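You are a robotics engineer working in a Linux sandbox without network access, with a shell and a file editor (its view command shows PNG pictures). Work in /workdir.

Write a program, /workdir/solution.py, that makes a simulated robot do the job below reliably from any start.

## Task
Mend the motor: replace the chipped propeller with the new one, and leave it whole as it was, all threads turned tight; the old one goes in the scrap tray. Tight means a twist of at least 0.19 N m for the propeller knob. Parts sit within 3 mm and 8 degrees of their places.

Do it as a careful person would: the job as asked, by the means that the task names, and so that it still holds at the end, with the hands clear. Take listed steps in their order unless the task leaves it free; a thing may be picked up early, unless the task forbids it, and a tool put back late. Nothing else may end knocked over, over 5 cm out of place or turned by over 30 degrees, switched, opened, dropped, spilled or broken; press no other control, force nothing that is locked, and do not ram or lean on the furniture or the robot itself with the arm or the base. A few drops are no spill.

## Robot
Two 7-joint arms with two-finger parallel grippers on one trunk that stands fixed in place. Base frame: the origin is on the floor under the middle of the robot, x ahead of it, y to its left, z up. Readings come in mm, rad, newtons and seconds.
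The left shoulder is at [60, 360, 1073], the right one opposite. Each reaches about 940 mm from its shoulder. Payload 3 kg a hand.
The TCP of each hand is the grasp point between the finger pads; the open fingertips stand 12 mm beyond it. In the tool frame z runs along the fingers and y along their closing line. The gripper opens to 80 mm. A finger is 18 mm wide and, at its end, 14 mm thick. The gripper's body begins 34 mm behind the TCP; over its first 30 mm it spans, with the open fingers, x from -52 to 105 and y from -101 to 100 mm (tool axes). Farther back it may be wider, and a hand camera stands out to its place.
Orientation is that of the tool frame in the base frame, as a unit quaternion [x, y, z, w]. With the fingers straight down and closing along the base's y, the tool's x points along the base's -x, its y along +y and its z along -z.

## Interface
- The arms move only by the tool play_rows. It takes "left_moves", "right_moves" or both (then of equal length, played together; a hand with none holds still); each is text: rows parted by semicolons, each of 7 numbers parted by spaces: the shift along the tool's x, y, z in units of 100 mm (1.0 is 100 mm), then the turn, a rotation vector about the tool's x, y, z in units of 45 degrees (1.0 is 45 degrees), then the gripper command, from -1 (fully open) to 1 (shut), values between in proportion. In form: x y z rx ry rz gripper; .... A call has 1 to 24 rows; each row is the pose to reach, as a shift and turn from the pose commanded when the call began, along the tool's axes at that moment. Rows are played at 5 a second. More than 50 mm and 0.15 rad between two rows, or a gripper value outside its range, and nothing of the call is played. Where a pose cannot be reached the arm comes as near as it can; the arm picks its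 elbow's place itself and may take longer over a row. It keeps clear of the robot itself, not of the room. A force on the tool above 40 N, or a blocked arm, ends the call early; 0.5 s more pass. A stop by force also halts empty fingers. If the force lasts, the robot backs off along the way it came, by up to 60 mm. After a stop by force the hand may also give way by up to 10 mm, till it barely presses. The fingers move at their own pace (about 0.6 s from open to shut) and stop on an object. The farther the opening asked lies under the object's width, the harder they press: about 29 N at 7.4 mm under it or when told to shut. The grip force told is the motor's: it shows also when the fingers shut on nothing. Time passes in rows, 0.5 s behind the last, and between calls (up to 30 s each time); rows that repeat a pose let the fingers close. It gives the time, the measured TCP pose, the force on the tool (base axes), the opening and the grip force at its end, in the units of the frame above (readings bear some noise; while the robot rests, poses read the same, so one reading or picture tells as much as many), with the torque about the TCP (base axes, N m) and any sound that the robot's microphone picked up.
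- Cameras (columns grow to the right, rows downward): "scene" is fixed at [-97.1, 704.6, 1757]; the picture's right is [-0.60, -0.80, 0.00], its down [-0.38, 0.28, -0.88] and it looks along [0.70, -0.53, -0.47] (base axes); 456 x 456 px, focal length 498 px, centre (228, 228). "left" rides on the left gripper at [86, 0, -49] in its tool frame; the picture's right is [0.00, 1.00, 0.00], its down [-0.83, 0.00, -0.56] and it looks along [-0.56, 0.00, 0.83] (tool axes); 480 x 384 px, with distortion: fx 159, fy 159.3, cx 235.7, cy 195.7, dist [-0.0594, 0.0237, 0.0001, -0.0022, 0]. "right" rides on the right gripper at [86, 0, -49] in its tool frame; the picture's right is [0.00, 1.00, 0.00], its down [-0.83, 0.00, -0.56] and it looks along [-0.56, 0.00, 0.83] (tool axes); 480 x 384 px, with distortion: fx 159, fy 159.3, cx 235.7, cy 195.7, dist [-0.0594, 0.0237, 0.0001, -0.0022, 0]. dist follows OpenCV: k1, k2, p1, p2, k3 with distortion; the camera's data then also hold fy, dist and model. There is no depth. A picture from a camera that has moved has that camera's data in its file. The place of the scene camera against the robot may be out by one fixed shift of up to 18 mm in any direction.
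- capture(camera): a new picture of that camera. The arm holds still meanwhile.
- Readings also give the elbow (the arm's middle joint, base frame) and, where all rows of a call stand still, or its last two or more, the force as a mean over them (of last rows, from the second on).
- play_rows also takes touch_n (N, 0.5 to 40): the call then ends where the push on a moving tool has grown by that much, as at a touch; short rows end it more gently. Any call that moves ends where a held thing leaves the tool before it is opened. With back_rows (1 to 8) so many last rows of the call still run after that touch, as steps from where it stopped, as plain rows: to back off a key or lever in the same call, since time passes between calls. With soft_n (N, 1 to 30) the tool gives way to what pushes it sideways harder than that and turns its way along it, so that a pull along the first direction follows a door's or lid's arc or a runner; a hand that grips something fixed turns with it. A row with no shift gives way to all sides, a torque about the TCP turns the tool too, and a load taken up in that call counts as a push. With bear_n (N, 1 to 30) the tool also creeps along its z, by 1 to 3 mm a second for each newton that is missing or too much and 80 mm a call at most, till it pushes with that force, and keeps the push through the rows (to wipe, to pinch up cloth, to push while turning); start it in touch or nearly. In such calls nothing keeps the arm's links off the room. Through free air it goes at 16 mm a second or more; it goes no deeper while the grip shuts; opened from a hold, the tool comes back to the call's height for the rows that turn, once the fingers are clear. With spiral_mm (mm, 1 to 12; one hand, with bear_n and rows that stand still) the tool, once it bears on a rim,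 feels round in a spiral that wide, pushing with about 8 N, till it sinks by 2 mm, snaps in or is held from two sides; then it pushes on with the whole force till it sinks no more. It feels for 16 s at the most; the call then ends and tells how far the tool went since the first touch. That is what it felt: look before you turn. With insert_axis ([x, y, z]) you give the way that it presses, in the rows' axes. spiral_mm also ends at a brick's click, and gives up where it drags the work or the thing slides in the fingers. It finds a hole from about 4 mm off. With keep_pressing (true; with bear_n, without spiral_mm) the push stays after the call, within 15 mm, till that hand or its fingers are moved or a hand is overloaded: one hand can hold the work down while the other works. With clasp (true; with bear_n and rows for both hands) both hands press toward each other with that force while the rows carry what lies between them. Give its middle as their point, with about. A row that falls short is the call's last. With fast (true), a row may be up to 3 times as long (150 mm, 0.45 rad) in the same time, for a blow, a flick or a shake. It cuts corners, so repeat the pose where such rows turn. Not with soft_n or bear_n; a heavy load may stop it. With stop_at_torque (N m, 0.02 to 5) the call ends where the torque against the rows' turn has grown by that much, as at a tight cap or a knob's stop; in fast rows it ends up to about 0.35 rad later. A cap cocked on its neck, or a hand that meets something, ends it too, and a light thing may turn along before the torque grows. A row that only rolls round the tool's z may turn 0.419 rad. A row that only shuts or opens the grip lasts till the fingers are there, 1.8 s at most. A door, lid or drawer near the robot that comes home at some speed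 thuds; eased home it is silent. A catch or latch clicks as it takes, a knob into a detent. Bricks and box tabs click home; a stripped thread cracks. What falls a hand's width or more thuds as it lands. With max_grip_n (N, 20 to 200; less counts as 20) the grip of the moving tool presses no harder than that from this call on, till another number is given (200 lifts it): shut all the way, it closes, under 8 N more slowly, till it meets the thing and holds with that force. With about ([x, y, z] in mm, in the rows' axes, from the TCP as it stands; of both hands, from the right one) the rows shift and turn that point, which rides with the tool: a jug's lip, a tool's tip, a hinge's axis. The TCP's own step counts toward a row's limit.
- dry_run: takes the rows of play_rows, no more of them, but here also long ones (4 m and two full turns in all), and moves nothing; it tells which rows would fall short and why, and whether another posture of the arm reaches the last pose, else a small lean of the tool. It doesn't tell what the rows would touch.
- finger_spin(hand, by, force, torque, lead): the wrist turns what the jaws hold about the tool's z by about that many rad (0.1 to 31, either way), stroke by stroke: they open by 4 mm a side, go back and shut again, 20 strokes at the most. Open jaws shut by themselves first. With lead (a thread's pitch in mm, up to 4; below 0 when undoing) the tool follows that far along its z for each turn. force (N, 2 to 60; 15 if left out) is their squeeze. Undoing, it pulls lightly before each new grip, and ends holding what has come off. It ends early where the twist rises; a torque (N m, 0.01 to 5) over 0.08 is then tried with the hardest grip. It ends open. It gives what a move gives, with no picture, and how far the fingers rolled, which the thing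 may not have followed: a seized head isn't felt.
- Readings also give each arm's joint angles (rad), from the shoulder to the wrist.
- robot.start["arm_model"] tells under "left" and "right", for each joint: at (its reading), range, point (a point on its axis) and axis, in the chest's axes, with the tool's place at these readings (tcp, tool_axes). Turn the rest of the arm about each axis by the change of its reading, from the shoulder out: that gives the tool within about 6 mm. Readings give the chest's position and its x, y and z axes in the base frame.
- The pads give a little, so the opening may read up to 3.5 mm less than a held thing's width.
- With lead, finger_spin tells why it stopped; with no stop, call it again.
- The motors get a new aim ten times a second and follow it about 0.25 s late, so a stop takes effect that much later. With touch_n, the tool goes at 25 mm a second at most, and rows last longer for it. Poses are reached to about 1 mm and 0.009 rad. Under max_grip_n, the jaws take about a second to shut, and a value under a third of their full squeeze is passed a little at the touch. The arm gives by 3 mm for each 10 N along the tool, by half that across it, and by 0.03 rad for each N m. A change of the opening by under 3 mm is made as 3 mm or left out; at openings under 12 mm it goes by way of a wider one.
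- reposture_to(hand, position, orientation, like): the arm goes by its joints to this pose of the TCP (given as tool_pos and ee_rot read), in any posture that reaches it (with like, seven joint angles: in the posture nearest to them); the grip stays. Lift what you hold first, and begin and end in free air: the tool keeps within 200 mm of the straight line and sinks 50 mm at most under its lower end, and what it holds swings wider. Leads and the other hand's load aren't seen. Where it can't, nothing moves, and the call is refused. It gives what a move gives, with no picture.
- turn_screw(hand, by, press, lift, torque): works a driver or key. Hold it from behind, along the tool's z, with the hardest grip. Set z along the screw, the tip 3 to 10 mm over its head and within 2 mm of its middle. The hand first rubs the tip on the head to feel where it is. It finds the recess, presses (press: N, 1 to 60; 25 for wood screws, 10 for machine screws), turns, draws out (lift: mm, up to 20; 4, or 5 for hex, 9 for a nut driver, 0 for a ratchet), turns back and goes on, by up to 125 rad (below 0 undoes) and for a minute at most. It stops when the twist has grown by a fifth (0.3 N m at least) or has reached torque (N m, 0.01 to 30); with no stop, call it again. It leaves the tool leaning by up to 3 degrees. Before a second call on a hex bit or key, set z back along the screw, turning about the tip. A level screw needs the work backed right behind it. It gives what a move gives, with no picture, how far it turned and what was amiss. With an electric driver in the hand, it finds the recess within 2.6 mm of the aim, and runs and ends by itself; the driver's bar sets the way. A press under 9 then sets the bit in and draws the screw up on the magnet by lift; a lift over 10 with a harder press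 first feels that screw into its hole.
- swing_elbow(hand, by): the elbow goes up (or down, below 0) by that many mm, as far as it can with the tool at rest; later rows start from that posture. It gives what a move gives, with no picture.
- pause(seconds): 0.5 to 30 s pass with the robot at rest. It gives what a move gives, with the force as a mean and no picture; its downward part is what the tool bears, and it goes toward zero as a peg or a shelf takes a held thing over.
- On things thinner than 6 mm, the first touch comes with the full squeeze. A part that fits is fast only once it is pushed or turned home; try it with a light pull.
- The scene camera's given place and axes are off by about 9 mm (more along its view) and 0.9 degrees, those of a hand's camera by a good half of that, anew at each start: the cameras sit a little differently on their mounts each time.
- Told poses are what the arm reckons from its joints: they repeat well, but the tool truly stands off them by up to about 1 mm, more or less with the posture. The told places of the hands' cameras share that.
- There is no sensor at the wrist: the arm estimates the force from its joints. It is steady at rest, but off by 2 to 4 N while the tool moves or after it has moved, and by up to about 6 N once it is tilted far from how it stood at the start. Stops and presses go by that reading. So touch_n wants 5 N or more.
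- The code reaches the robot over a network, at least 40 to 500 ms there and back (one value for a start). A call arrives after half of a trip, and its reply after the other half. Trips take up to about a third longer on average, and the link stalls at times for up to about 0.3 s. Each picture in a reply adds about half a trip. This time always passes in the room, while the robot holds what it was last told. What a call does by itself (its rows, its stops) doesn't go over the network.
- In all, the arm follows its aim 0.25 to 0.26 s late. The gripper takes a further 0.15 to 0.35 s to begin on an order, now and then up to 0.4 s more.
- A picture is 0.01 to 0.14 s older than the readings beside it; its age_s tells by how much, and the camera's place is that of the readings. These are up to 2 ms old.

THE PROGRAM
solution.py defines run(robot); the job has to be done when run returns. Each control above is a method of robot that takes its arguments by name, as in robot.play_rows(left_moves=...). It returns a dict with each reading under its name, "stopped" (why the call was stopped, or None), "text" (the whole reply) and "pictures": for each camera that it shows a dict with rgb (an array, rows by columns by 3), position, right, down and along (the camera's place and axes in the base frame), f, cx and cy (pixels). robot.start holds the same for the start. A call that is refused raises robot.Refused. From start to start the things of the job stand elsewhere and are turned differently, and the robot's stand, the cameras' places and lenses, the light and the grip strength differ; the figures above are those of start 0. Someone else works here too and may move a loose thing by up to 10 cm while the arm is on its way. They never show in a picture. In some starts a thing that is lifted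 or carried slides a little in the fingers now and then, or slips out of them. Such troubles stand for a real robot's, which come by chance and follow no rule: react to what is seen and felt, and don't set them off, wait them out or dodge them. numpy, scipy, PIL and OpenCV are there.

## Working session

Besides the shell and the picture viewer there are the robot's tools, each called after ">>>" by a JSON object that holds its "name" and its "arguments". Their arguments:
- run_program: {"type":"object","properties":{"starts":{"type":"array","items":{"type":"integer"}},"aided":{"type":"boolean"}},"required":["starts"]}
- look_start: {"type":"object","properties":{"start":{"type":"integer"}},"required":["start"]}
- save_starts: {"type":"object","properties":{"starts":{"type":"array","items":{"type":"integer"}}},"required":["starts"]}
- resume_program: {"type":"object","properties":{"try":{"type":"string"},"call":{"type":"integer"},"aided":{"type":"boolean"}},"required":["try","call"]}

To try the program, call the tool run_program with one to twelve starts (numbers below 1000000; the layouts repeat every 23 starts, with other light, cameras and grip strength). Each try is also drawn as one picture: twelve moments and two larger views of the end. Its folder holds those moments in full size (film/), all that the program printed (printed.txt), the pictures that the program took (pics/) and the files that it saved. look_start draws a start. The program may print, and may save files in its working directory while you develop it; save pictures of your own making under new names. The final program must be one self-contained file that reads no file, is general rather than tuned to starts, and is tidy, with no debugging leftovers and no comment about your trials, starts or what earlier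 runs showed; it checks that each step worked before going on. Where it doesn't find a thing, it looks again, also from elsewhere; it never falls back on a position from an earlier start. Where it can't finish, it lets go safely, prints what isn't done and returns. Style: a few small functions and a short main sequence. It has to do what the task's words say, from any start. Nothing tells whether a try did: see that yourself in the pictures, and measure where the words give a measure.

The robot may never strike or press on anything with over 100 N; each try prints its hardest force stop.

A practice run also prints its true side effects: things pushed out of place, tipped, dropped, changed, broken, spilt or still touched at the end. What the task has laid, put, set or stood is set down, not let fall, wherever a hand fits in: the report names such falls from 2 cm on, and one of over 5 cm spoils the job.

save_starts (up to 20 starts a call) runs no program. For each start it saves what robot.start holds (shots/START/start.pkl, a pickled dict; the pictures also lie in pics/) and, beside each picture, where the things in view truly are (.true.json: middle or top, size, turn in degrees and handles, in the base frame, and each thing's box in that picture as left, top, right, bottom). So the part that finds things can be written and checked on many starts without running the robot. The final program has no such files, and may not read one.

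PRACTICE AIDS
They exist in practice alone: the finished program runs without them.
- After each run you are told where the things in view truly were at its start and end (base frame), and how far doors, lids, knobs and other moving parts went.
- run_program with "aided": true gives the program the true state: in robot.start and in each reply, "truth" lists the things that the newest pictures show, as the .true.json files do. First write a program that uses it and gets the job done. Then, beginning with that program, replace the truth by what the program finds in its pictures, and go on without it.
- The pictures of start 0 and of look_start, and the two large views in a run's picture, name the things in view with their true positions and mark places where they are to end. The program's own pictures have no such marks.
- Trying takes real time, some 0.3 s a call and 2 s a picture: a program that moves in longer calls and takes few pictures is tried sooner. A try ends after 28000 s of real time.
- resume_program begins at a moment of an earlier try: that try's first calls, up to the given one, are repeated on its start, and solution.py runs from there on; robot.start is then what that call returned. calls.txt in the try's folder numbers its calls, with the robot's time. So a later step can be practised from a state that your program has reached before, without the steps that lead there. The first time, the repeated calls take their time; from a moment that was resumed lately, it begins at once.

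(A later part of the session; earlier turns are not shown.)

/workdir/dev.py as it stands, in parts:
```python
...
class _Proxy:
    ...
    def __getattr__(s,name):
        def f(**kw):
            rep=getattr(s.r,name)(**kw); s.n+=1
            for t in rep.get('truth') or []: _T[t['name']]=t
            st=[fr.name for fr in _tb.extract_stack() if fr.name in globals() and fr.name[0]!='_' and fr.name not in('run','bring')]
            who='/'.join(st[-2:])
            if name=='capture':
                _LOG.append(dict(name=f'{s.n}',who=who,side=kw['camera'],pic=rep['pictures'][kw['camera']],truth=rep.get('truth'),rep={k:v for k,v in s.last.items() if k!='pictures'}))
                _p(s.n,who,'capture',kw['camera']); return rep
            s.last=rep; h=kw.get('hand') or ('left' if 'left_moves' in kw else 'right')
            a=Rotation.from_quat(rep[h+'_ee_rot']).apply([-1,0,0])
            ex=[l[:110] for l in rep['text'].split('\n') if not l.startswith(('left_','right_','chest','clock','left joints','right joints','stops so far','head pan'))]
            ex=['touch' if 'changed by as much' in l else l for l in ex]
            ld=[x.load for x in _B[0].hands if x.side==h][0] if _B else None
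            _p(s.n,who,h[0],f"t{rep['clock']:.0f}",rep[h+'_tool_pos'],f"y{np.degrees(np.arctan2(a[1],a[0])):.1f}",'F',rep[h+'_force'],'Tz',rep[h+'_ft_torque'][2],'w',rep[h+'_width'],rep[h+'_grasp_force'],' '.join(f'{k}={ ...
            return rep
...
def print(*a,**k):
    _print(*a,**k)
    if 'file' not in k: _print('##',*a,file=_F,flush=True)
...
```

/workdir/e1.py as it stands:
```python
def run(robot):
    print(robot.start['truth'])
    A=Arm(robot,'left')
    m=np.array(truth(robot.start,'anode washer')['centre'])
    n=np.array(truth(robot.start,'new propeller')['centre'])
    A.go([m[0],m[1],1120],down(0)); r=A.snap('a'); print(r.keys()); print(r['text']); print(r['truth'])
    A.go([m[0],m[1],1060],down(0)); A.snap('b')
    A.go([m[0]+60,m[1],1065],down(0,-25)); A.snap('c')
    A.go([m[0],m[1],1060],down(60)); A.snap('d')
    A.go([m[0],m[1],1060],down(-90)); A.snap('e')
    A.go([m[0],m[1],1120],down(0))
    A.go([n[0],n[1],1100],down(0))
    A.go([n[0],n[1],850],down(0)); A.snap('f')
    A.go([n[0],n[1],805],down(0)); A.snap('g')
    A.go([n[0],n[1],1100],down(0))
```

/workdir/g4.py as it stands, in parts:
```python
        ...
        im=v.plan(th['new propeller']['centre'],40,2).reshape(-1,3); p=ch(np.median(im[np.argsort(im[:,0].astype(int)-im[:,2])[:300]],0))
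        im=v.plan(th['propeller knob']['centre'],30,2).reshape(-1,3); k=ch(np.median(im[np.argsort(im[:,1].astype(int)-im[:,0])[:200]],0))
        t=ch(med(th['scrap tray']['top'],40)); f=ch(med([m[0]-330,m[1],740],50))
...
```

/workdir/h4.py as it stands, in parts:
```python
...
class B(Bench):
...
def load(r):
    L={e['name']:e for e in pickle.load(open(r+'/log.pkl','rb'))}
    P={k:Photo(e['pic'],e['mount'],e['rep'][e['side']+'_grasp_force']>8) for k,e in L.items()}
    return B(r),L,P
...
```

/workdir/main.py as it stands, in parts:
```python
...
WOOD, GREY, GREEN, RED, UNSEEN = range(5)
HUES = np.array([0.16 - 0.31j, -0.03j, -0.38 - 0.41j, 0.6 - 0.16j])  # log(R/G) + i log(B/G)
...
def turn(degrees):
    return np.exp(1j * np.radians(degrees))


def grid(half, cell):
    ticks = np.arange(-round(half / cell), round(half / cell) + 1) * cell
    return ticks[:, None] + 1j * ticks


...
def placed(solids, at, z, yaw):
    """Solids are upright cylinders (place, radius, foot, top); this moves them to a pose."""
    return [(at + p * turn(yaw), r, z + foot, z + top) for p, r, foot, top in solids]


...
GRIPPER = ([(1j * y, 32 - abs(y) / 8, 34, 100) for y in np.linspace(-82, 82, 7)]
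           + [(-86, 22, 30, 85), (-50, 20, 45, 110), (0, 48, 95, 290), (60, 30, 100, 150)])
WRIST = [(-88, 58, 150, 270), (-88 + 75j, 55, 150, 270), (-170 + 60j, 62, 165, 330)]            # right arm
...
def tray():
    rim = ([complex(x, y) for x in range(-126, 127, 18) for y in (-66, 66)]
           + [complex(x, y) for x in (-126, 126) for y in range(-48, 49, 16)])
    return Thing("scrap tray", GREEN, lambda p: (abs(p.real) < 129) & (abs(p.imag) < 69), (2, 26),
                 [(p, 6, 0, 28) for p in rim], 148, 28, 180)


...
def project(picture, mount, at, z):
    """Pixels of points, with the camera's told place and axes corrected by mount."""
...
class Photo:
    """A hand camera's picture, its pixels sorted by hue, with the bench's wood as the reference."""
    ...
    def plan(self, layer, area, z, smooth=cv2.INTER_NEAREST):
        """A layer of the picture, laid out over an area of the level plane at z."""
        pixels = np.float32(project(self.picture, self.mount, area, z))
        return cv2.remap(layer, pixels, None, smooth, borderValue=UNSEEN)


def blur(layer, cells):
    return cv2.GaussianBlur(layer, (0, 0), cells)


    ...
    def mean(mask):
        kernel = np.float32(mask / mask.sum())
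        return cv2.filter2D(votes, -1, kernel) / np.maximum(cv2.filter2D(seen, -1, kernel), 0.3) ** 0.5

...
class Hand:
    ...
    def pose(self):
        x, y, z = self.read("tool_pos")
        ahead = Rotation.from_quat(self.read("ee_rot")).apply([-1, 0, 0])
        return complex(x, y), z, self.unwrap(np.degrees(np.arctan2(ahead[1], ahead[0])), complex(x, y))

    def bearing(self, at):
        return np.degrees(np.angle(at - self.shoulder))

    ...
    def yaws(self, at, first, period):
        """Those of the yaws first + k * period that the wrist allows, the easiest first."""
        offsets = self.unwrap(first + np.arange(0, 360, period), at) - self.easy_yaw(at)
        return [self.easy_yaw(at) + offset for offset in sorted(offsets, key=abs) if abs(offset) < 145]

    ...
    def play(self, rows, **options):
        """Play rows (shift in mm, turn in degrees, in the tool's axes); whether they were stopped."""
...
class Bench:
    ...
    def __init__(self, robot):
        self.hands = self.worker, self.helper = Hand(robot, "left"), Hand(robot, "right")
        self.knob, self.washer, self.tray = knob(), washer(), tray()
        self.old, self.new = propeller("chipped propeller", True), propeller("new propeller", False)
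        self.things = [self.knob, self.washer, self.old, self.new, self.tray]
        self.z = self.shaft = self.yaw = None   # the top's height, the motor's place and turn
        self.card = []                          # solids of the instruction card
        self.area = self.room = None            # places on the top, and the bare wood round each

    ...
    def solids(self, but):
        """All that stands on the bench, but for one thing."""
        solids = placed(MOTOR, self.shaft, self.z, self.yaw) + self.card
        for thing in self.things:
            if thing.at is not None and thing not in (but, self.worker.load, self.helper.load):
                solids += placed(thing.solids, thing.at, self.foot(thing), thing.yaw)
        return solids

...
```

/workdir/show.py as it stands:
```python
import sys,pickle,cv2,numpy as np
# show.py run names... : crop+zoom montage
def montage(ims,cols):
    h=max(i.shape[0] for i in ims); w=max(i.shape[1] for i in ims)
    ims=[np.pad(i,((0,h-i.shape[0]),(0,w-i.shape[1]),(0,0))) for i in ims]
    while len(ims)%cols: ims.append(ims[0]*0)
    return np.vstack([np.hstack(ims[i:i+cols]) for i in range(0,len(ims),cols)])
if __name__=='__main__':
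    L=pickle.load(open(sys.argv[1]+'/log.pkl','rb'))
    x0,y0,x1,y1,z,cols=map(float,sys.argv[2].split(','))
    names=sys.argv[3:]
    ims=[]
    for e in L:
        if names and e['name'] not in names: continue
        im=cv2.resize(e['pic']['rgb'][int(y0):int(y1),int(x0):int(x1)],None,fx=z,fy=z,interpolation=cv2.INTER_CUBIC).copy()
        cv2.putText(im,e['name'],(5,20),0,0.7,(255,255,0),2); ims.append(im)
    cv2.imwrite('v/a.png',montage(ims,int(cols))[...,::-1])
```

View /workdir/v/a.png

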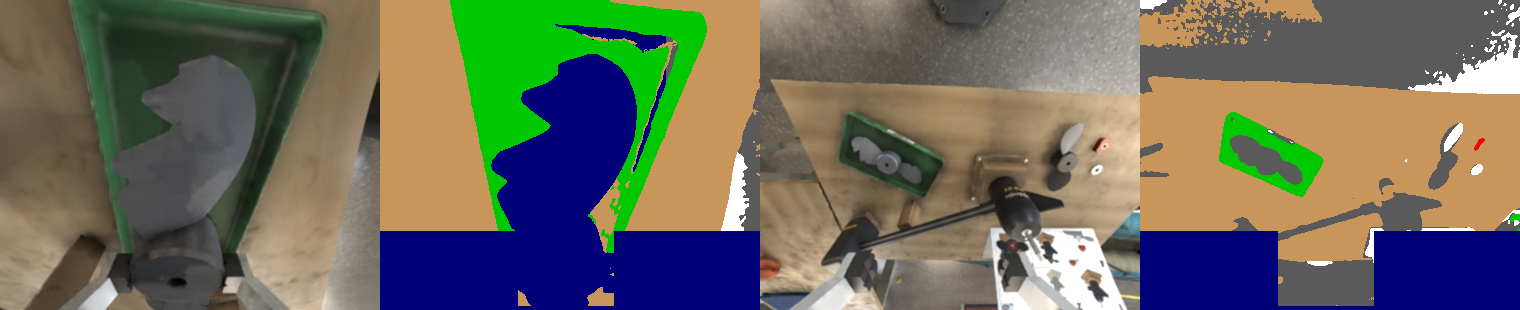

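View /workdir/v/b.png

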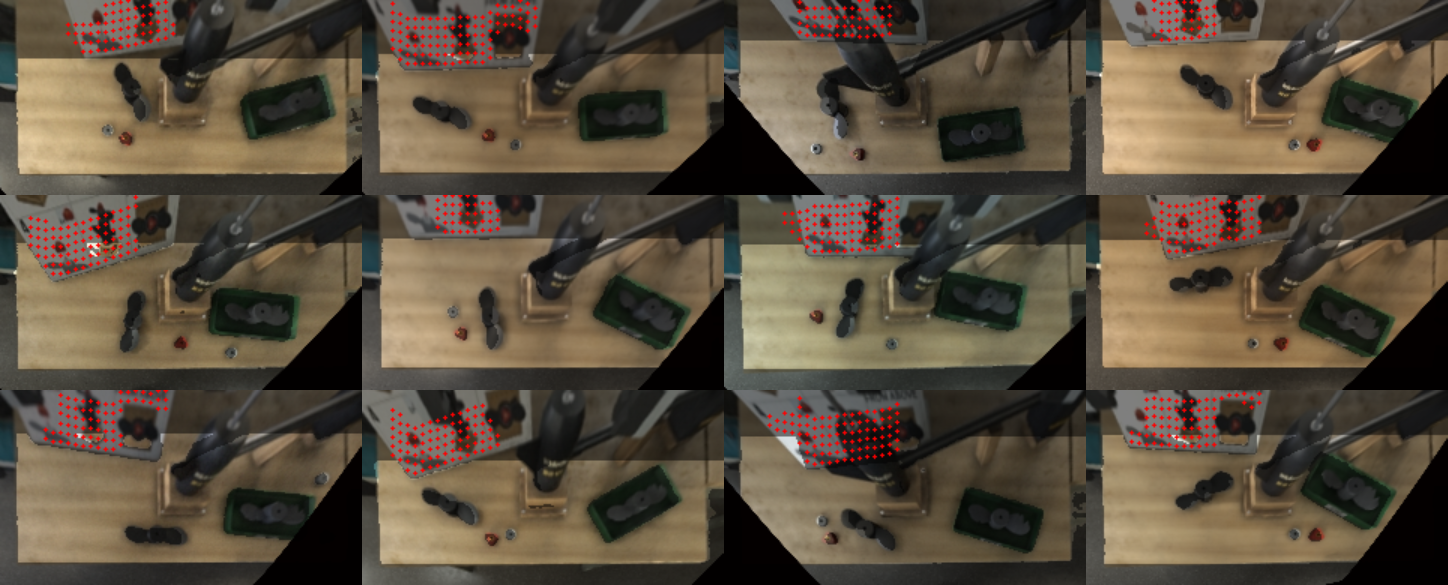

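```bash
cd /workdir
cat > h5.py <<'EOF'
from h4 import *
class FakeRobot:
    def __init__(s,n): s.start=pickle.load(open(f'shots/{n}/start.pkl','rb'))
def why(b,hand,pose,rise,but):
    own = GRIPPER + [(side * 48j, 13, -12, 34) for side in (-1, 1)]
    wrist = [(complex(p.real, -hand.sign * p.imag), *size) for p, *size in WRIST]
    A=placed(own,*pose)+placed(wrist,*pose[:2],hand.bearing(pose[0])); S=b.solids(but)
    r=sorted((max(abs(a[0]-s[0])-a[1]-s[1],a[2]-s[3],s[2]-a[3]-rise),i,j) for i,a in enumerate(A) for j,s in enumerate(S))[0]
    s=S[r[2]]; return round(r[0],1),(own+wrist)[r[1]],np.round((s[0]-b.shaft)/turn(b.yaw)),s[1],round(s[2]-b.z),round(s[3]-b.z)
if __name__=='__main__':
  for n,part,at,yaw in ((1,'washer',615+106j,0),(0,'new',773+284j,38)):
    b=B(f'runs/014_start{n}'); h=Hand(FakeRobot(n),'left'); p=getattr(b,part); p.on_shaft=False
    if n==1: b.new.at,b.new.yaw,b.new.on_shaft=b.shaft,95,True
    for off,tw,d in p.grips:
        for y in h.yaws(at,yaw+tw,360): print(n,round(y),why(b,h,(at,b.z+p.hold,y),40,p))
EOF
python3 h5.py | sed 's/np.[a-z0-9]*//g'; python3 - <<'EOF'
import pickle,numpy as np
st=pickle.load(open('/workdir/shots/0/start.pkl','rb')); m=st['arm_model']['left']
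for k,v in m.items(): print(k,np.round(v,2).tolist())
EOF
```

```text
1 0 ((-12.9), (60, 30, 100, 150), (-23+50j), 10, 85, 196)
1 30 ((-21.3), (60, 30, 100, 150), (-39+84j), 10, 145, 196)
1 60 ((-24.2), ((-0-82j), (21.75), 34, 100), (0j), 45, 0, 222)
1 -210 ((-27.6), (-86, 22, 30, 85), (0j), 45, 0, 222)
1 -180 ((-21.7), (-86, 22, 30, 85), (-23+50j), 10, 85, 196)
1 -150 ((-16.4), (-86, 22, 30, 85), (-32+68j), 10, 115, 196)
1 -120 ((-24.2), (82j, (21.75), 34, 100), (0j), 45, 0, 222)
1 -90 ((-23.9), (48j, 13, -12, 34), (-35+35j), 38, 0, 62)
1 -60 ((-18.5), (48j, 13, -12, 34), (-45+45j), 44, 0, 20)
1 -30 ((-13.2), (60, 30, 100, 150), (0j), 45, 0, 222)
0 38 ((-11.0), ((-88-75j), 55, 150, 270), (-39+84j), 10, 145, 196)
0 26 ((-11.0), ((-88-75j), 55, 150, 270), (-39+84j), 10, 145, 196)
0 50 ((-15.0), (-86, 22, 30, 85), (-39+84j), 10, 145, 196)
0 13 ((-11.0), ((-88-75j), 55, 150, 270), (-39+84j), 10, 145, 196)
0 63 ((-13.2), (-86, 22, 30, 85), (-39+84j), 10, 145, 196)
0 -142 ((-11.0), ((-88-75j), 55, 150, 270), (-39+84j), 10, 145, 196)
0 -154 ((-11.0), ((-88-75j), 55, 150, 270), (-39+84j), 10, 145, 196)
0 -130 ((-11.0), ((-88-75j), 55, 150, 270), (-39+84j), 10, 145, 196)
0 -167 ((-11.0), ((-88-75j), 55, 150, 270), (-39+84j), 10, 145, 196)
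0 -117 ((-11.0), ((-88-75j), 55, 150, 270), (-39+84j), 10, 145, 196)
at [-0.07, -0.11, 0.01, 1.59, 0.0, 1.66, -0.06]
range [[-2.86, 2.86], [-1.73, 1.73], [-2.86, 2.86], [0.1, 3.04], [-2.86, 2.86], [-0.58, 3.12], [-3.65, 2.08]]
point [[60.0, 360.0, 0.0], [60.0, 360.0, 0.0], [25.9, 357.6, 314.1], [107.7, 362.6, 323.1], [482.6, 385.1, 438.2], [482.6, 385.1, 438.2], [570.4, 390.4, 331.1]]
axis [[0.0, 0.0, -1.0], [-0.07, 1.0, 0.0], [0.11, 0.01, -0.99], [-0.06, 1.0, 0.0], [-0.99, -0.06, -0.09], [-0.06, 1.0, -0.0], [0.0, 0.0, 1.0]]Traceback (most recent call last):
  File "<stdin>", line 3, in <module>
    return _wrapfunc(a, 'round', decimals=decimals, out=out)
    return _wrapit(obj, method, *args, **kwds)
    result = getattr(arr, method)(*args, **kwds)
numpy._core._exceptions._UFuncOutputCastingError: Cannot cast ufunc 'multiply' output from dtype('float64') to dtype('bool') with casting rule 'same_kind'
```

```bash
cd /workdir && cat > h6.py <<'EOF'
import glob,pickle
from main import *
H={k:[] for k in 'knob washer new old tray wood'.split()}
names={'knob':'propeller knob','washer':'anode washer','new':'new propeller','old':'chipped propeller','tray':'scrap tray'}
def hues(pic):
    light = np.log(cv2.blur(np.float32(pic["rgb"]), (3, 3)) + 8)
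    hue = light[..., 0] - light[..., 1] + 1j * (light[..., 2] - light[..., 1])
    row, column = np.indices(hue.shape); aside = abs(column - pic["cx"]); gripper = (row > 305) | (row > 230) & (aside > 48)
    for window in (0.13, 0.1, 0.08):
        wood = (abs(hue - HUES[WOOD]) < window) & ~gripper
        if wood.mean() > 0.02: hue += HUES[WOOD] - hue[wood].mean()
    return hue,gripper
rng=np.random.default_rng(0)
for r in sorted(glob.glob('runs/01[34]_start*')):
    for e in pickle.load(open(r+'/log.pkl','rb')):
        if not any(w in e['who'] for w in('straddle','survey','lay_in')): continue
        hue,gr=hues(e['pic']); T={t['name']:t for t in e['truth']}; tcp=e['rep'][e['side']+'_tool_pos']
        for k,n in names.items():
            if n not in T: continue
            t=T[n]; c=t.get('centre',t.get('top'))
            if c[2]>800 or (t.get('tilt') or 0)>5: continue
            at=complex(*c[:2])
            if abs(at-complex(*tcp[:2]))>(250 if 'survey' in e['who'] else 30): continue
            a=turn(rng.uniform(0,360,40))
            if k=='knob': p=at-3*turn(t['yaw'])+11.5*a; z=756
            elif k=='washer': p=at+10*a; z=750
            elif k=='tray': p=at+(rng.uniform(-120,120,40)+1j*rng.choice([-1,1],40)*rng.uniform(45,60,40))*turn(t['yaw']); z=752
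            else: p=at+(rng.uniform(-85,85,40)+1j*rng.uniform(-10,10,40))*turn(t['yaw']); z=760
            for kk,p,z in [(k,p,z)]+([('wood',at+40*a,740)] if k in('knob','washer') else []):
                u=np.round(project(e['pic'],e['mount'],p,z)).astype(int); ok=(u[:,0]>=0)&(u[:,0]<480)&(u[:,1]>=0)&(u[:,1]<384); u=u[ok]
                u=u[~gr[u[:,1],u[:,0]]]; H[kk]+=list(hue[u[:,1],u[:,0]])
im=np.full((560,1000,3),255,np.uint8)
P=lambda h:(int(400+h.real*400),int(160-h.imag*400))
for k,c in dict(tray=(0,160,0),knob=(0,0,255),wood=(40,120,200),new=(0,0,0),old=(150,150,150),washer=(255,100,0)).items():
    for h in H[k][::2]: cv2.circle(im,P(h),1,c,-1)
for h in HUES: cv2.drawMarker(im,P(h),(255,0,255),0,20,2)
for x in np.arange(-1,1.5,.2): cv2.putText(im,f'{x:.1f}',(P(complex(x,0))[0]-10,550),0,.4,(0,0,0))
for y in np.arange(-.8,.4,.2): cv2.putText(im,f'{y:.1f}',(2,P(1j*y)[1]+4),0,.4,(0,0,0))
cv2.imwrite('v/a.png',im); pickle.dump(H,open('v/hues.pkl','wb'))
EOF
python3 h6.py
cat > h7.py <<'EOF'
# carve the new propeller's blade from close views: for each (u,v) the height that all views agree is grey
import glob,pickle
from main import *
from show import montage
local=grid(106,1)[:,60:153]; zs=np.arange(0,41,1.); acc=np.zeros((len(zs),)+local.shape); n=acc.copy(); V=[]
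for r in sorted(glob.glob('runs/01[34]_start*')):
    for e in pickle.load(open(r+'/log.pkl','rb')):
        T={t['name']:t for t in e['truth']}; t=T.get('new propeller')
        if not t or t['centre'][2]!=760 or t['tilt']>0 or e['rep'][e['side']+'_grasp_force']>8: continue
        if np.linalg.norm(np.array(t['centre'])-e['pic']['position'])>260: continue
        ph=Photo(e['pic'],e['mount'],False); V.append((r,e['name'],e['who'],ph,complex(*t['centre'][:2]),t['yaw']))
        for s in (1,-1):
            for i,z in enumerate(zs):
                c=ph.plan(ph.colours,V[-1][4]+s*local*turn(t['yaw']),740+z); acc[i]+=c==GREY; n[i]+=c!=UNSEEN
print(len(V)); pickle.dump(V,open('v/propviews.pkl','wb'))
f=acc/np.maximum(n,1)
ims=[cv2.resize(np.uint8(255*f[::-1,106+u,:]**3),None,fx=3,fy=3,interpolation=0) for u in (35,45,55,65,75,85,92,98)]
top=cv2.resize(np.uint8(255*f.max(0).T[::-1]**3),None,fx=3,fy=3,interpolation=0)
cv2.imwrite('v/b.png',montage([montage([np.dstack([i]*3) for i in ims],2),np.dstack([top]*3)],2))
EOF
python3 h7.py
```

```text
23
```

View /workdir/v/a.png

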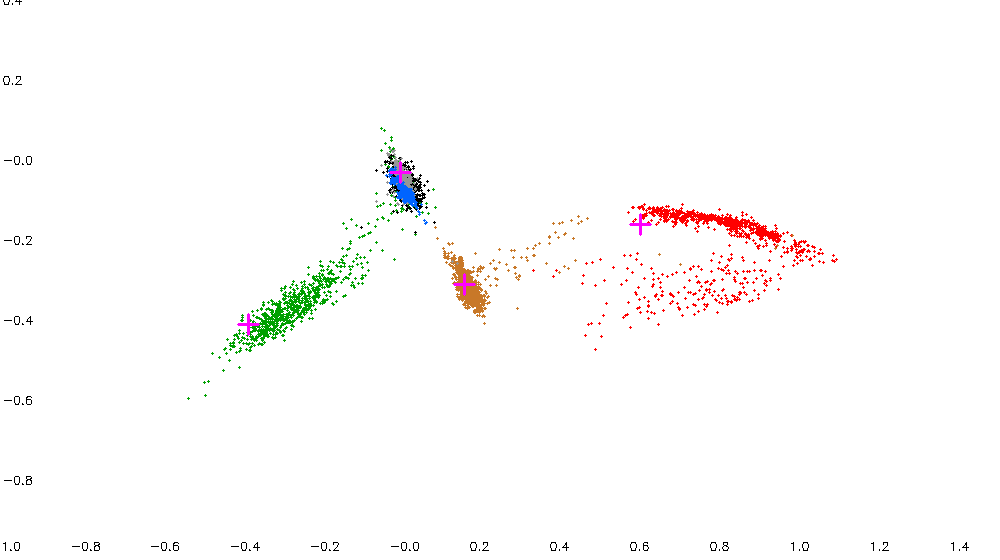

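View /workdir/v/b.png

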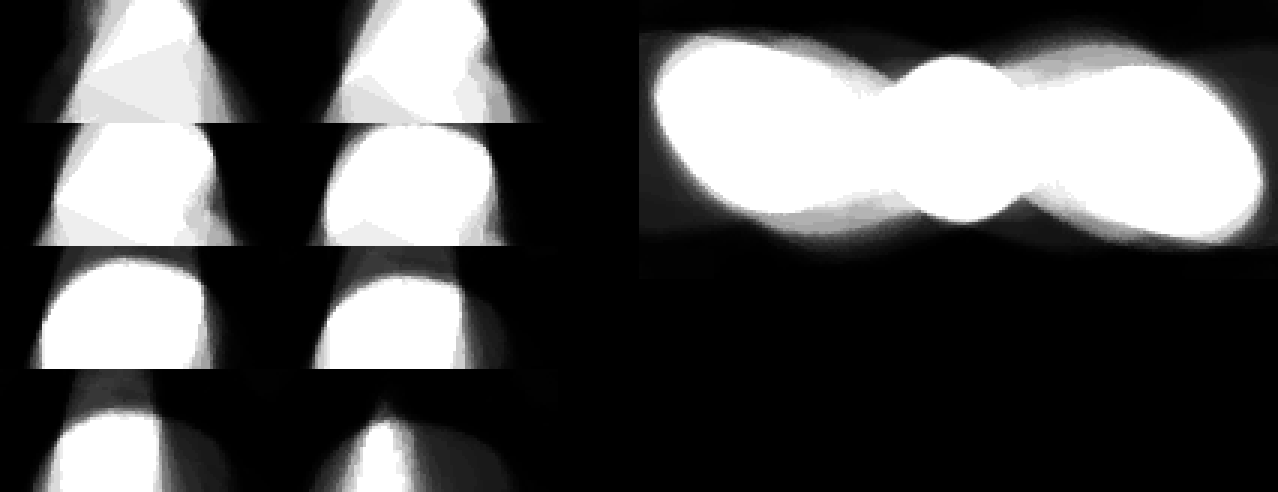

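```bash
cd /workdir && wc -l main.py dev.py && sed -n 1,450p main.py
```

```text
  859 main.py
   63 dev.py
  922 total
"""Mend the motor: knob and washer off, propellers swapped, washer on, knob turned tight.

The hand nearer to the motor does the work on it. A propeller whose place that hand can't reach
passes to or from the other hand by way of the bench. The fingers always point straight down, so a
pose is (place, height, yaw), a place being a complex number x + iy in the base frame. At yaw 0 the
hand's camera is on the robot's side and the jaws close along y. Units: mm, degrees, N and N m.
"""
from dataclasses import dataclass

import cv2
import numpy as np
from scipy.optimize import least_squares
from scipy.spatial.transform import Rotation

SHAFT_TIP = 287      # over the bench
OVERHEAD = 340       # height over the bench at which a loaded hand clears everything
FINGERTIP = 12       # beyond the TCP
TWIST = 0.35         # tightening twist: the 0.19 asked, and room for the reading's error
WOOD, GREY, GREEN, RED, UNSEEN = range(5)
HUES = np.array([0.16 - 0.31j, -0.03j, -0.38 - 0.41j, 0.6 - 0.16j])  # log(R/G) + i log(B/G)


class Mishap(Exception):
    """A step went wrong and may be tried again."""


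class Stuck(Exception):
    """The job can't go on."""


# ---------------------------------------------------------------- shapes

def turn(degrees):
    return np.exp(1j * np.radians(degrees))


def grid(half, cell):
    ticks = np.arange(-round(half / cell), round(half / cell) + 1) * cell
    return ticks[:, None] + 1j * ticks


def line(start, end, step, swing=7.5):
    """Poses from start (left out) to end, no more than step and swing apart."""
    way = [b - a for a, b in zip(start, end)]
    count = int(max(np.hypot(abs(way[0]), way[1]) / step, abs(way[2]) / swing)) + 1
    return [tuple(a + w * i / count for a, w in zip(start, way)) for i in range(1, count + 1)]


def placed(solids, at, z, yaw):
    """Solids are upright cylinders (place, radius, foot, top); this moves them to a pose."""
    return [(at + p * turn(yaw), r, z + foot, z + top) for p, r, foot, top in solids]


MOTOR = ([(0, 45, 0, 222), (0, 22, 222, 292), (310 * turn(-65), 36, 0, 112), (530 * turn(-65), 80, 0, 210)]
         + [(50 * turn(a), 38, 0, 62) for a in range(45, 360, 90)]                              # block
         + [(64 * turn(a), 44, 0, 20) for a in range(45, 360, 90)]                              # its foot
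         + [(d * turn(115), 10, foot, 196) for d, foot in ((55, 85), (75, 115), (93, 145))]     # fin
         + [(d * turn(-65), 20, 105, 145) for d in range(60, 480, 25)])                         # tube
GRIPPER = ([(1j * y, 32 - abs(y) / 8, 34, 100) for y in np.linspace(-82, 82, 7)]
           + [(-86, 22, 30, 85), (-50, 20, 45, 110), (0, 48, 95, 290), (60, 30, 100, 150)])
WRIST = [(-88, 58, 150, 270), (-88 + 75j, 55, 150, 270), (-170 + 60j, 62, 165, 330)]            # right arm


@dataclass(eq=False)
class Thing:
    name: str
    colour: int
    outline: callable       # whether a place, in the thing's own axes, lies within it
    levels: tuple           # heights over its foot at which it has that outline
    solids: list
    radius: float
    height: float
    period: float           # it looks the same after this turn
    grips: tuple = ()       # (TCP's place, tool's yaw, drawback) in its own axes
    width: float = 0        # between the jaws
    hold: float = 0         # TCP over its foot
    seat: float = 0         # its foot over the bench when it is on the shaft
    bore: tuple = ((5, 1),)  # circles round its hole: radius, and 1 if brighter outside
    chamfer: float = 0.7    # their depth under its top
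    on_shaft: bool = False
    proud: float = 0        # how far over its seat it is there
    at: complex = None
    yaw: float = 0


def propeller(name, on_shaft):
    def outline(p):
        q = p * np.where(p.real < 0, -1, 1) * turn(4) - 61
        return (abs(p) < 28) | (np.hypot(q.real / 40, q.imag / 29) < 1)
    solids = [(0, 28, 0, 40)] + [(d * turn(-4), 31, 6, 35) for d in (-70, -52, 52, 70)]
    grips = [(0, side + skew, abs(skew) / 3) for side in (0, 180) for skew in (0, -12, 12, -25, 25)]
    return Thing(name, GREY, outline, (20,), solids, 102, 40, 180, grips, 54, 35, 223, on_shaft=on_shaft)


def knob():
    grips = [(3 * turn(lobe), lobe + side, 0) for lobe in (0, 120, 240) for side in (-90, 90)]
    return Thing("knob", RED, lambda p: abs(p) < 18 + 3 * np.cos(3 * np.angle(p)), (2, 14), [(0, 21, 0, 16)],
                 21, 16, 120, grips, 35.5, 13.5, 274, ((4.6, 1), (7.7, -1)), 0, on_shaft=True)


def washer():
    grips = [(0, yaw, 0) for yaw in range(0, 360, 30)]
    return Thing("washer", GREY, lambda p: abs(p) < 16, (1, 9), [(0, 16, 0, 10)],
                 16, 10, 1, grips, 30.7, 13.5, 263, on_shaft=True)


def tray():
    rim = ([complex(x, y) for x in range(-126, 127, 18) for y in (-66, 66)]
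           + [complex(x, y) for x in (-126, 126) for y in range(-48, 49, 16)])
    return Thing("scrap tray", GREEN, lambda p: (abs(p.real) < 129) & (abs(p.imag) < 69), (2, 26),
                 [(p, 6, 0, 28) for p in rim], 148, 28, 180)


# ---------------------------------------------------------------- seeing

def project(picture, mount, at, z):
    """Pixels of points, with the camera's told place and axes corrected by mount."""
    told = np.column_stack([picture["right"], picture["down"], picture["along"]])
    points = np.stack(np.broadcast_arrays(np.real(at), np.imag(at), z), -1)
    local = ((points - picture["position"]) @ told - mount[:3]) @ Rotation.from_rotvec(mount[3:]).as_matrix()
    depth = np.maximum(local[..., 2], np.hypot(local[..., 0], local[..., 1]) / 3 + 1e-6)
    x, y = local[..., 0] / depth, local[..., 1] / depth
    k1, k2, p1, p2, k3 = picture.get("dist", np.zeros(5))
    r = x * x + y * y
    gain = 1 + r * (k1 + r * (k2 + r * k3)) + 2 * (p1 * y + p2 * x)
    return np.stack([(x * gain + p2 * r) * picture["f"] + picture["cx"],
                     (y * gain + p1 * r) * picture.get("fy", picture["f"]) + picture["cy"]], -1)


class Photo:
    """A hand camera's picture, its pixels sorted by hue, with the bench's wood as the reference."""

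    def __init__(self, picture, mount, loaded):
        self.picture, self.mount = picture, mount
        light = np.log(cv2.blur(np.float32(picture["rgb"]), (3, 3)) + 8)
        hue = light[..., 0] - light[..., 1] + 1j * (light[..., 2] - light[..., 1])
        row, column = np.indices(hue.shape)
        aside = abs(column - picture["cx"])
        gripper = (row > 305) | (row > 230) & (aside > 48)
        for window in (0.13, 0.1, 0.08):
            wood = (abs(hue - HUES[WOOD]) < window) & ~gripper
            if wood.mean() > 0.02:
                hue += HUES[WOOD] - hue[wood].mean()
        self.colours = np.uint8(abs(hue[..., None] - HUES).argmin(-1))
        self.colours[gripper | loaded & (aside < 100) & (self.colours == GREY)] = UNSEEN
        self.bare = np.uint8((abs(hue - HUES[WOOD]) < 0.13) & ~gripper)
        self.white = np.uint8((self.colours == GREY) & (light[..., 1] > np.median(light[:230, :, 1]) + 0.3))

    def past(self, solids):
        """The colours, with whatever these solids cover counted as unseen."""
        colours = self.colours.copy()
        for at, radius, foot, top in solids:
            rims = project(self.picture, self.mount, at + radius * turn(np.arange(0, 360, 30)), [[foot], [top]])
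            cv2.fillConvexPoly(colours, cv2.convexHull(np.int32(rims.reshape(-1, 2))), UNSEEN)
        return np.where(self.colours == WOOD, self.colours, colours)

    def plan(self, layer, area, z, smooth=cv2.INTER_NEAREST):
        """A layer of the picture, laid out over an area of the level plane at z."""
        pixels = np.float32(project(self.picture, self.mount, area, z))
        return cv2.remap(layer, pixels, None, smooth, borderValue=UNSEEN)


def blur(layer, cells):
    return cv2.GaussianBlur(layer, (0, 0), cells)


def best(fits):
    return max(fits, key=lambda fit: fit[0])


def spread(mask, cells):
    return cv2.distanceTransform(np.uint8(~mask), cv2.DIST_L2, 5) <= cells


def match_outline(photos, thing, near, foot, span, cell, yaws=(0,), others=()):
    """Where the thing's outline fits best within span of near: (score up to 1, place, yaw)."""
    area = near + grid(span + thing.radius + 12, cell)
    colours = np.array([[photo.plan(layer, area, foot + level) for level in thing.levels]
                        for photo in photos for layer in [photo.past(others)]])
    same, other = (colours == thing.colour).all(1), ((colours != thing.colour) & (colours != UNSEEN)).any(1)
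    votes, seen = np.float32(same.mean(0) - other.mean(0)), np.float32((same | other).mean(0))

    def mean(mask):
        kernel = np.float32(mask / mask.sum())
        return cv2.filter2D(votes, -1, kernel) / np.maximum(cv2.filter2D(seen, -1, kernel), 0.3) ** 0.5

    fits = []
    for yaw in yaws:
        shape = thing.outline(grid(thing.radius + 12, cell) / turn(yaw))
        score = (mean(shape) - mean(spread(shape, 11 / cell) & ~shape)) / 2 - 2 * (abs(area - near) > span)
        fits.append((score.max(), area.flat[score.argmax()], yaw))
    return best(fits)


def match_bore(photo, part, near, z, span=9):
    """Where the circles round the part's hole fit best, its top being at z: (score, place)."""
    cell = 0.2
    area, patch = near + grid(span + 10, cell), grid(10, cell) + 1e-6
    green = photo.plan(np.float32(photo.picture["rgb"][..., 1]), area, z - part.chamfer, cv2.INTER_CUBIC)
    slope = np.array(np.gradient(blur(np.log(np.maximum(green, 0) + 20), 2), cell))
    slope /= np.sqrt(np.hypot(*slope) + 0.02)
    rings = sum(sign * np.exp(-4 * (abs(patch) - radius) ** 2) for radius, sign in part.bore) / abs(patch)
    kernel = rings / abs(rings).sum() * patch / abs(patch)
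    score = cv2.filter2D(slope[0], -1, kernel.real) + cv2.filter2D(slope[1], -1, kernel.imag)
    score[abs(area - near) > span] = -1
    return score.max(), area.flat[score.argmax()]


# ---------------------------------------------------------------- moving

def tool_axes(yaw):
    return Rotation.from_euler("yz", [180, yaw], degrees=True)


class Hand:
    def __init__(self, robot, side):
        self.robot, self.side, self.reply = robot, side, robot.start
        self.sign = 1 if side == "left" else -1
        self.shoulder = complex(*robot.start["arm_model"][side]["point"][0][:2])
        self.opening = 80
        self.aim = self.pose        # as commanded: the rows count from here
        self.mount = np.zeros(6)    # how the camera sits off its told place and axes
        self.sights = []            # (photo, pixel of the knob's middle), to work that out from
        self.load = None
        self.offset, self.twist = 0, 0  # the load's place and yaw in the hand

    def read(self, name):
        return self.reply[f"{self.side}_{name}"]

    @property
    def pose(self):
        x, y, z = self.read("tool_pos")
        ahead = Rotation.from_quat(self.read("ee_rot")).apply([-1, 0, 0])
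        return complex(x, y), z, self.unwrap(np.degrees(np.arctan2(ahead[1], ahead[0])), complex(x, y))

    def bearing(self, at):
        return np.degrees(np.angle(at - self.shoulder))

    def easy_yaw(self, at):
        """The middle of the wrist's range, which spans a good 150 degrees either way."""
        return self.bearing(at) - 45 * self.sign

    def unwrap(self, yaw, at):
        return (yaw - self.easy_yaw(at) + 180) % 360 - 180 + self.easy_yaw(at)

    def yaws(self, at, first, period):
        """Those of the yaws first + k * period that the wrist allows, the easiest first."""
        offsets = self.unwrap(first + np.arange(0, 360, period), at) - self.easy_yaw(at)
        return [self.easy_yaw(at) + offset for offset in sorted(offsets, key=abs) if abs(offset) < 145]

    def nearest(self, at, z):
        """The nearest place to at that the arm reaches at this height."""
        reach = np.sqrt(712 ** 2 - (z + 207 - self.reply["chest position"][2]) ** 2) + 88
        return self.shoulder + (at - self.shoulder) * min(1, reach / abs(at - self.shoulder))

    def holds(self, part):
        return -4 < self.read("width") - part.width < 6 and self.read("grasp_force") > 8

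    def check_load(self):
        if self.load and not self.holds(self.load):
            part, self.load = self.load, None
            raise Mishap(f"the {part.name} slipped out of the fingers")

    def play(self, rows, **options):
        """Play rows (shift in mm, turn in degrees, in the tool's axes); whether they were stopped."""
        text = "; ".join(" ".join(f"{value:.5f}" for value in (*np.divide(row[:3], 100), *np.divide(row[3:], 45),
                                                               1 - self.opening / 40)) for row in rows)
        self.reply = self.robot.play_rows(**{f"{self.side}_moves": text}, **options)
        self.aim = self.pose
        self.check_load()
        return bool(self.reply["stopped"])

    def push(self, pose, step, **options):
        """Aim along a line to a pose, which a thing may keep the tool from; whether it was stopped."""
        poses = line(self.aim, pose, step)
        for first in range(0, len(poses), 22):
            part, (at, z, yaw) = poses[first:first + 22], self.aim
            back = (tool_axes(yaw) * self.lean()).inv()
            rows = [(*back.apply([(p - at).real, (p - at).imag, h - z]),
                     *(back * tool_axes(y)).as_rotvec(degrees=True)) for p, h, y in part]
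            if self.play(rows, **options) or "out of reach" in self.reply["text"]:
                return True
            self.aim = part[-1]
        return False

    def lean(self):
        """How far the commanded tool is off the plumb: as read, unless it has just been set plumb."""
        if self.aim != self.pose:
            return Rotation.identity()
        return tool_axes(self.aim[2]).inv() * Rotation.from_quat(self.read("ee_rot"))

    def move(self, pose, step=18, within=1.5):
        """Go through free air to a pose, and make sure of being there."""
        for _ in range(4):
            self.push(pose, step)
            if self.reply["stopped"]:
                raise Mishap(f"the {self.side} hand was {self.reply['stopped']}")
            at, z, yaw = self.pose
            miss = max(abs(at - pose[0]), abs(z - pose[1]), abs(yaw - pose[2]))
            if miss < within:
                return
            self.aim = self.pose
        if miss > 4:
            raise Mishap(f"the {self.side} hand fell {miss:.0f} mm short")

    def rise(self, z, step=18):
        at, now, yaw = self.pose
        if now < z - 2:
            self.move((self.nearest(at, z), z, yaw), step, within=3)

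    def feel(self, z, force=7):
        """Go down towards z until something bears the hand; the height at which it stands."""
        at, _, yaw = self.aim
        for _ in range(4):
            before = self.pose[1]
            if not self.push((at, z, yaw), 3.5, touch_n=force) or self.pose[1] > before - 1 or self.pose[1] < z + 9:
                break
        return self.pose[1]

    def jaws(self, opening):
        if opening != self.opening:
            self.opening = opening
            self.play([np.zeros(6)] * 2)

    def grasp(self, part):
        self.jaws(0)
        if not self.holds(part):
            raise Mishap(f"the fingers missed the {part.name}")
        at, _, yaw = self.pose
        self.load, self.offset, self.twist = part, (part.at - at) / turn(yaw), part.yaw - yaw

    def release(self):
        """Open the jaws a little, note where the load stays, and draw the fingers up off it."""
        part, self.load = self.load, None
        at, z, yaw = self.pose
        part.at, part.yaw = at + self.offset * turn(yaw), yaw + self.twist
        self.jaws(part.width + 16)
        self.rise(z + 40, 10)

    def roll(self, degrees, rows, **options):
        """Turn the load clockwise about its own axis; whether that was stopped."""
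        return self.play([(0, 0, 0, 0, 0, degrees * i / rows) for i in range(1, rows + 1)],
                         about=[float(-self.offset.real), float(self.offset.imag), 0], **options)

    def spin(self, turns, **options):
        """Turn the knob on its 1 mm thread, stroke by stroke; why that stopped, if it did."""
        self.reply = self.robot.finger_spin(hand=self.side, by=2 * np.pi * turns, force=30,
                                            lead=float(np.sign(turns)), **options)
        self.aim = self.pose
        self.opening = 0 if self.read("grasp_force") > 8 else min(self.read("width"), 80)
        return self.reply["stopped"] or ""

    def look(self):
        picture = self.robot.capture(camera=self.side)["pictures"][self.side]
        return Photo(picture, self.mount, self.load is not None)


# ---------------------------------------------------------------- the work place

class Bench:
    """The hands, and what is known of the bench and the things on it."""

    def __init__(self, robot):
        self.hands = self.worker, self.helper = Hand(robot, "left"), Hand(robot, "right")
        self.knob, self.washer, self.tray = knob(), washer(), tray()
        self.old, self.new = propeller("chipped propeller", True), propeller("new propeller", False)
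        self.things = [self.knob, self.washer, self.old, self.new, self.tray]
        self.z = self.shaft = self.yaw = None   # the top's height, the motor's place and turn
        self.card = []                          # solids of the instruction card
        self.area = self.room = None            # places on the top, and the bare wood round each

    def foot(self, thing):
        return self.z + (thing.seat + thing.proud) * thing.on_shaft

    def reaches(self, hand, at):
        return abs(hand.nearest(at, self.z + 35) - at) < 0.1

    def solids(self, but):
        """All that stands on the bench, but for one thing."""
        solids = placed(MOTOR, self.shaft, self.z, self.yaw) + self.card
        for thing in self.things:
            if thing.at is not None and thing not in (but, self.worker.load, self.helper.load):
                solids += placed(thing.solids, thing.at, self.foot(thing), thing.yaw)
        return solids

    def clearance(self, hand, poses, rise=0, but=None):
        """For each pose, the gap between all else and the hand with its load, swept up by rise."""
        own = GRIPPER + [(side * 48j, 13, -12, 34) for side in (-1, 1)]
        if hand.load:
            own += placed(hand.load.solids, hand.offset, -hand.load.hold, hand.twist)
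        wrist = [(complex(p.real, -hand.sign * p.imag), *size) for p, *size in WRIST]
        a = np.array([placed(own, *pose) + placed(wrist, *pose[:2], hand.bearing(pose[0])) for pose in poses])
        a, b = a.transpose(2, 0, 1)[..., None], np.array(self.solids(but)).T
        gaps = [abs(a[0] - b[0]) - (a[1] + b[1]).real, (a[2] - b[3]).real, (b[2] - a[3]).real - rise]
        return np.max(gaps, 0).min((1, 2))


def way_up(bench, hand, pose):
    """The clearest way from a pose to the height overhead: aside if need be, then up."""
    at, z, yaw = pose
    top = max(z, bench.z + OVERHEAD)
    ways = []
    for shift in [0] + [far * turn(angle) for far in (30, 70) for angle in range(0, 360, 45)]:
        low, high = (hand.nearest(at + shift, z), z, yaw), (hand.nearest(at + shift, top), top, yaw)
        gaps = np.minimum(bench.clearance(hand, line(pose, low, 15) + line(low, high, 20)), 20)
        ways.append((gaps.min() + gaps.mean() - abs(shift) / 30, [low, high]))
        if gaps.min() == 20:
            break
    return best(ways)[1]


def travel(bench, hand, pose, within=1.5):
    """Go to a pose: straight if that is clear, else over the top of everything."""
    gaps = bench.clearance(hand, [hand.pose] + line(hand.pose, pose, 15))
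    if gaps.min() < min(20, gaps[0] - 2, gaps[-1] - 2):
        way = way_up(bench, hand, hand.pose) + way_up(bench, hand, pose)[::-1]
    else:
        way = []
    for via in way + [pose]:
        step = 36 if min(via[1], hand.pose[1]) > bench.z + OVERHEAD - 5 else 18
        if via is pose or via != pose and max(abs(a - b) for a, b in zip(via, hand.pose)) > 3:
            hand.move(via, step, within if via is pose else 4)


def park(hand, z):
    """Take a hand up to z and out of the other's way."""
    at = hand.shoulder + 330 + 190j * hand.sign
    if abs(hand.pose[0] - at) > 20:
        hand.rise(z)
        hand.move((at, z + 90, 0), 36, within=4)


def call_up(bench, hand):
    for other in bench.hands:
        if other is not hand:
            park(other, bench.z + OVERHEAD)


# ---------------------------------------------------------------- finding things

def spot_motor(bench):
    """Find the knob roughly, where the lines of sight of both hands to a red spot meet."""
    for ahead, aside, z in ((580, 0, 1235), (540, 130, 1270), (540, -130, 1270), (650, 0, 1200)):
        for hand in sorted(bench.hands, key=lambda hand: hand.sign * (hand.pose[0].imag - aside)):
            hand.move((complex(ahead, aside + 230 * hand.sign), z, 0), 36, within=4)
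        photos, area, fits = [hand.look() for hand in bench.hands], complex(ahead + 150, aside) + grid(330, 3), []
        for height in range(950, 1120, 6):
            reds = [np.float32(photo.plan(photo.colours, area, height) == RED) for photo in photos]
            score = np.min([blur(red, 4) - 1.5 * blur(red, 14) for red in reds], 0)
            fits.append((score.max(), area.flat[score.argmax()], height))
```

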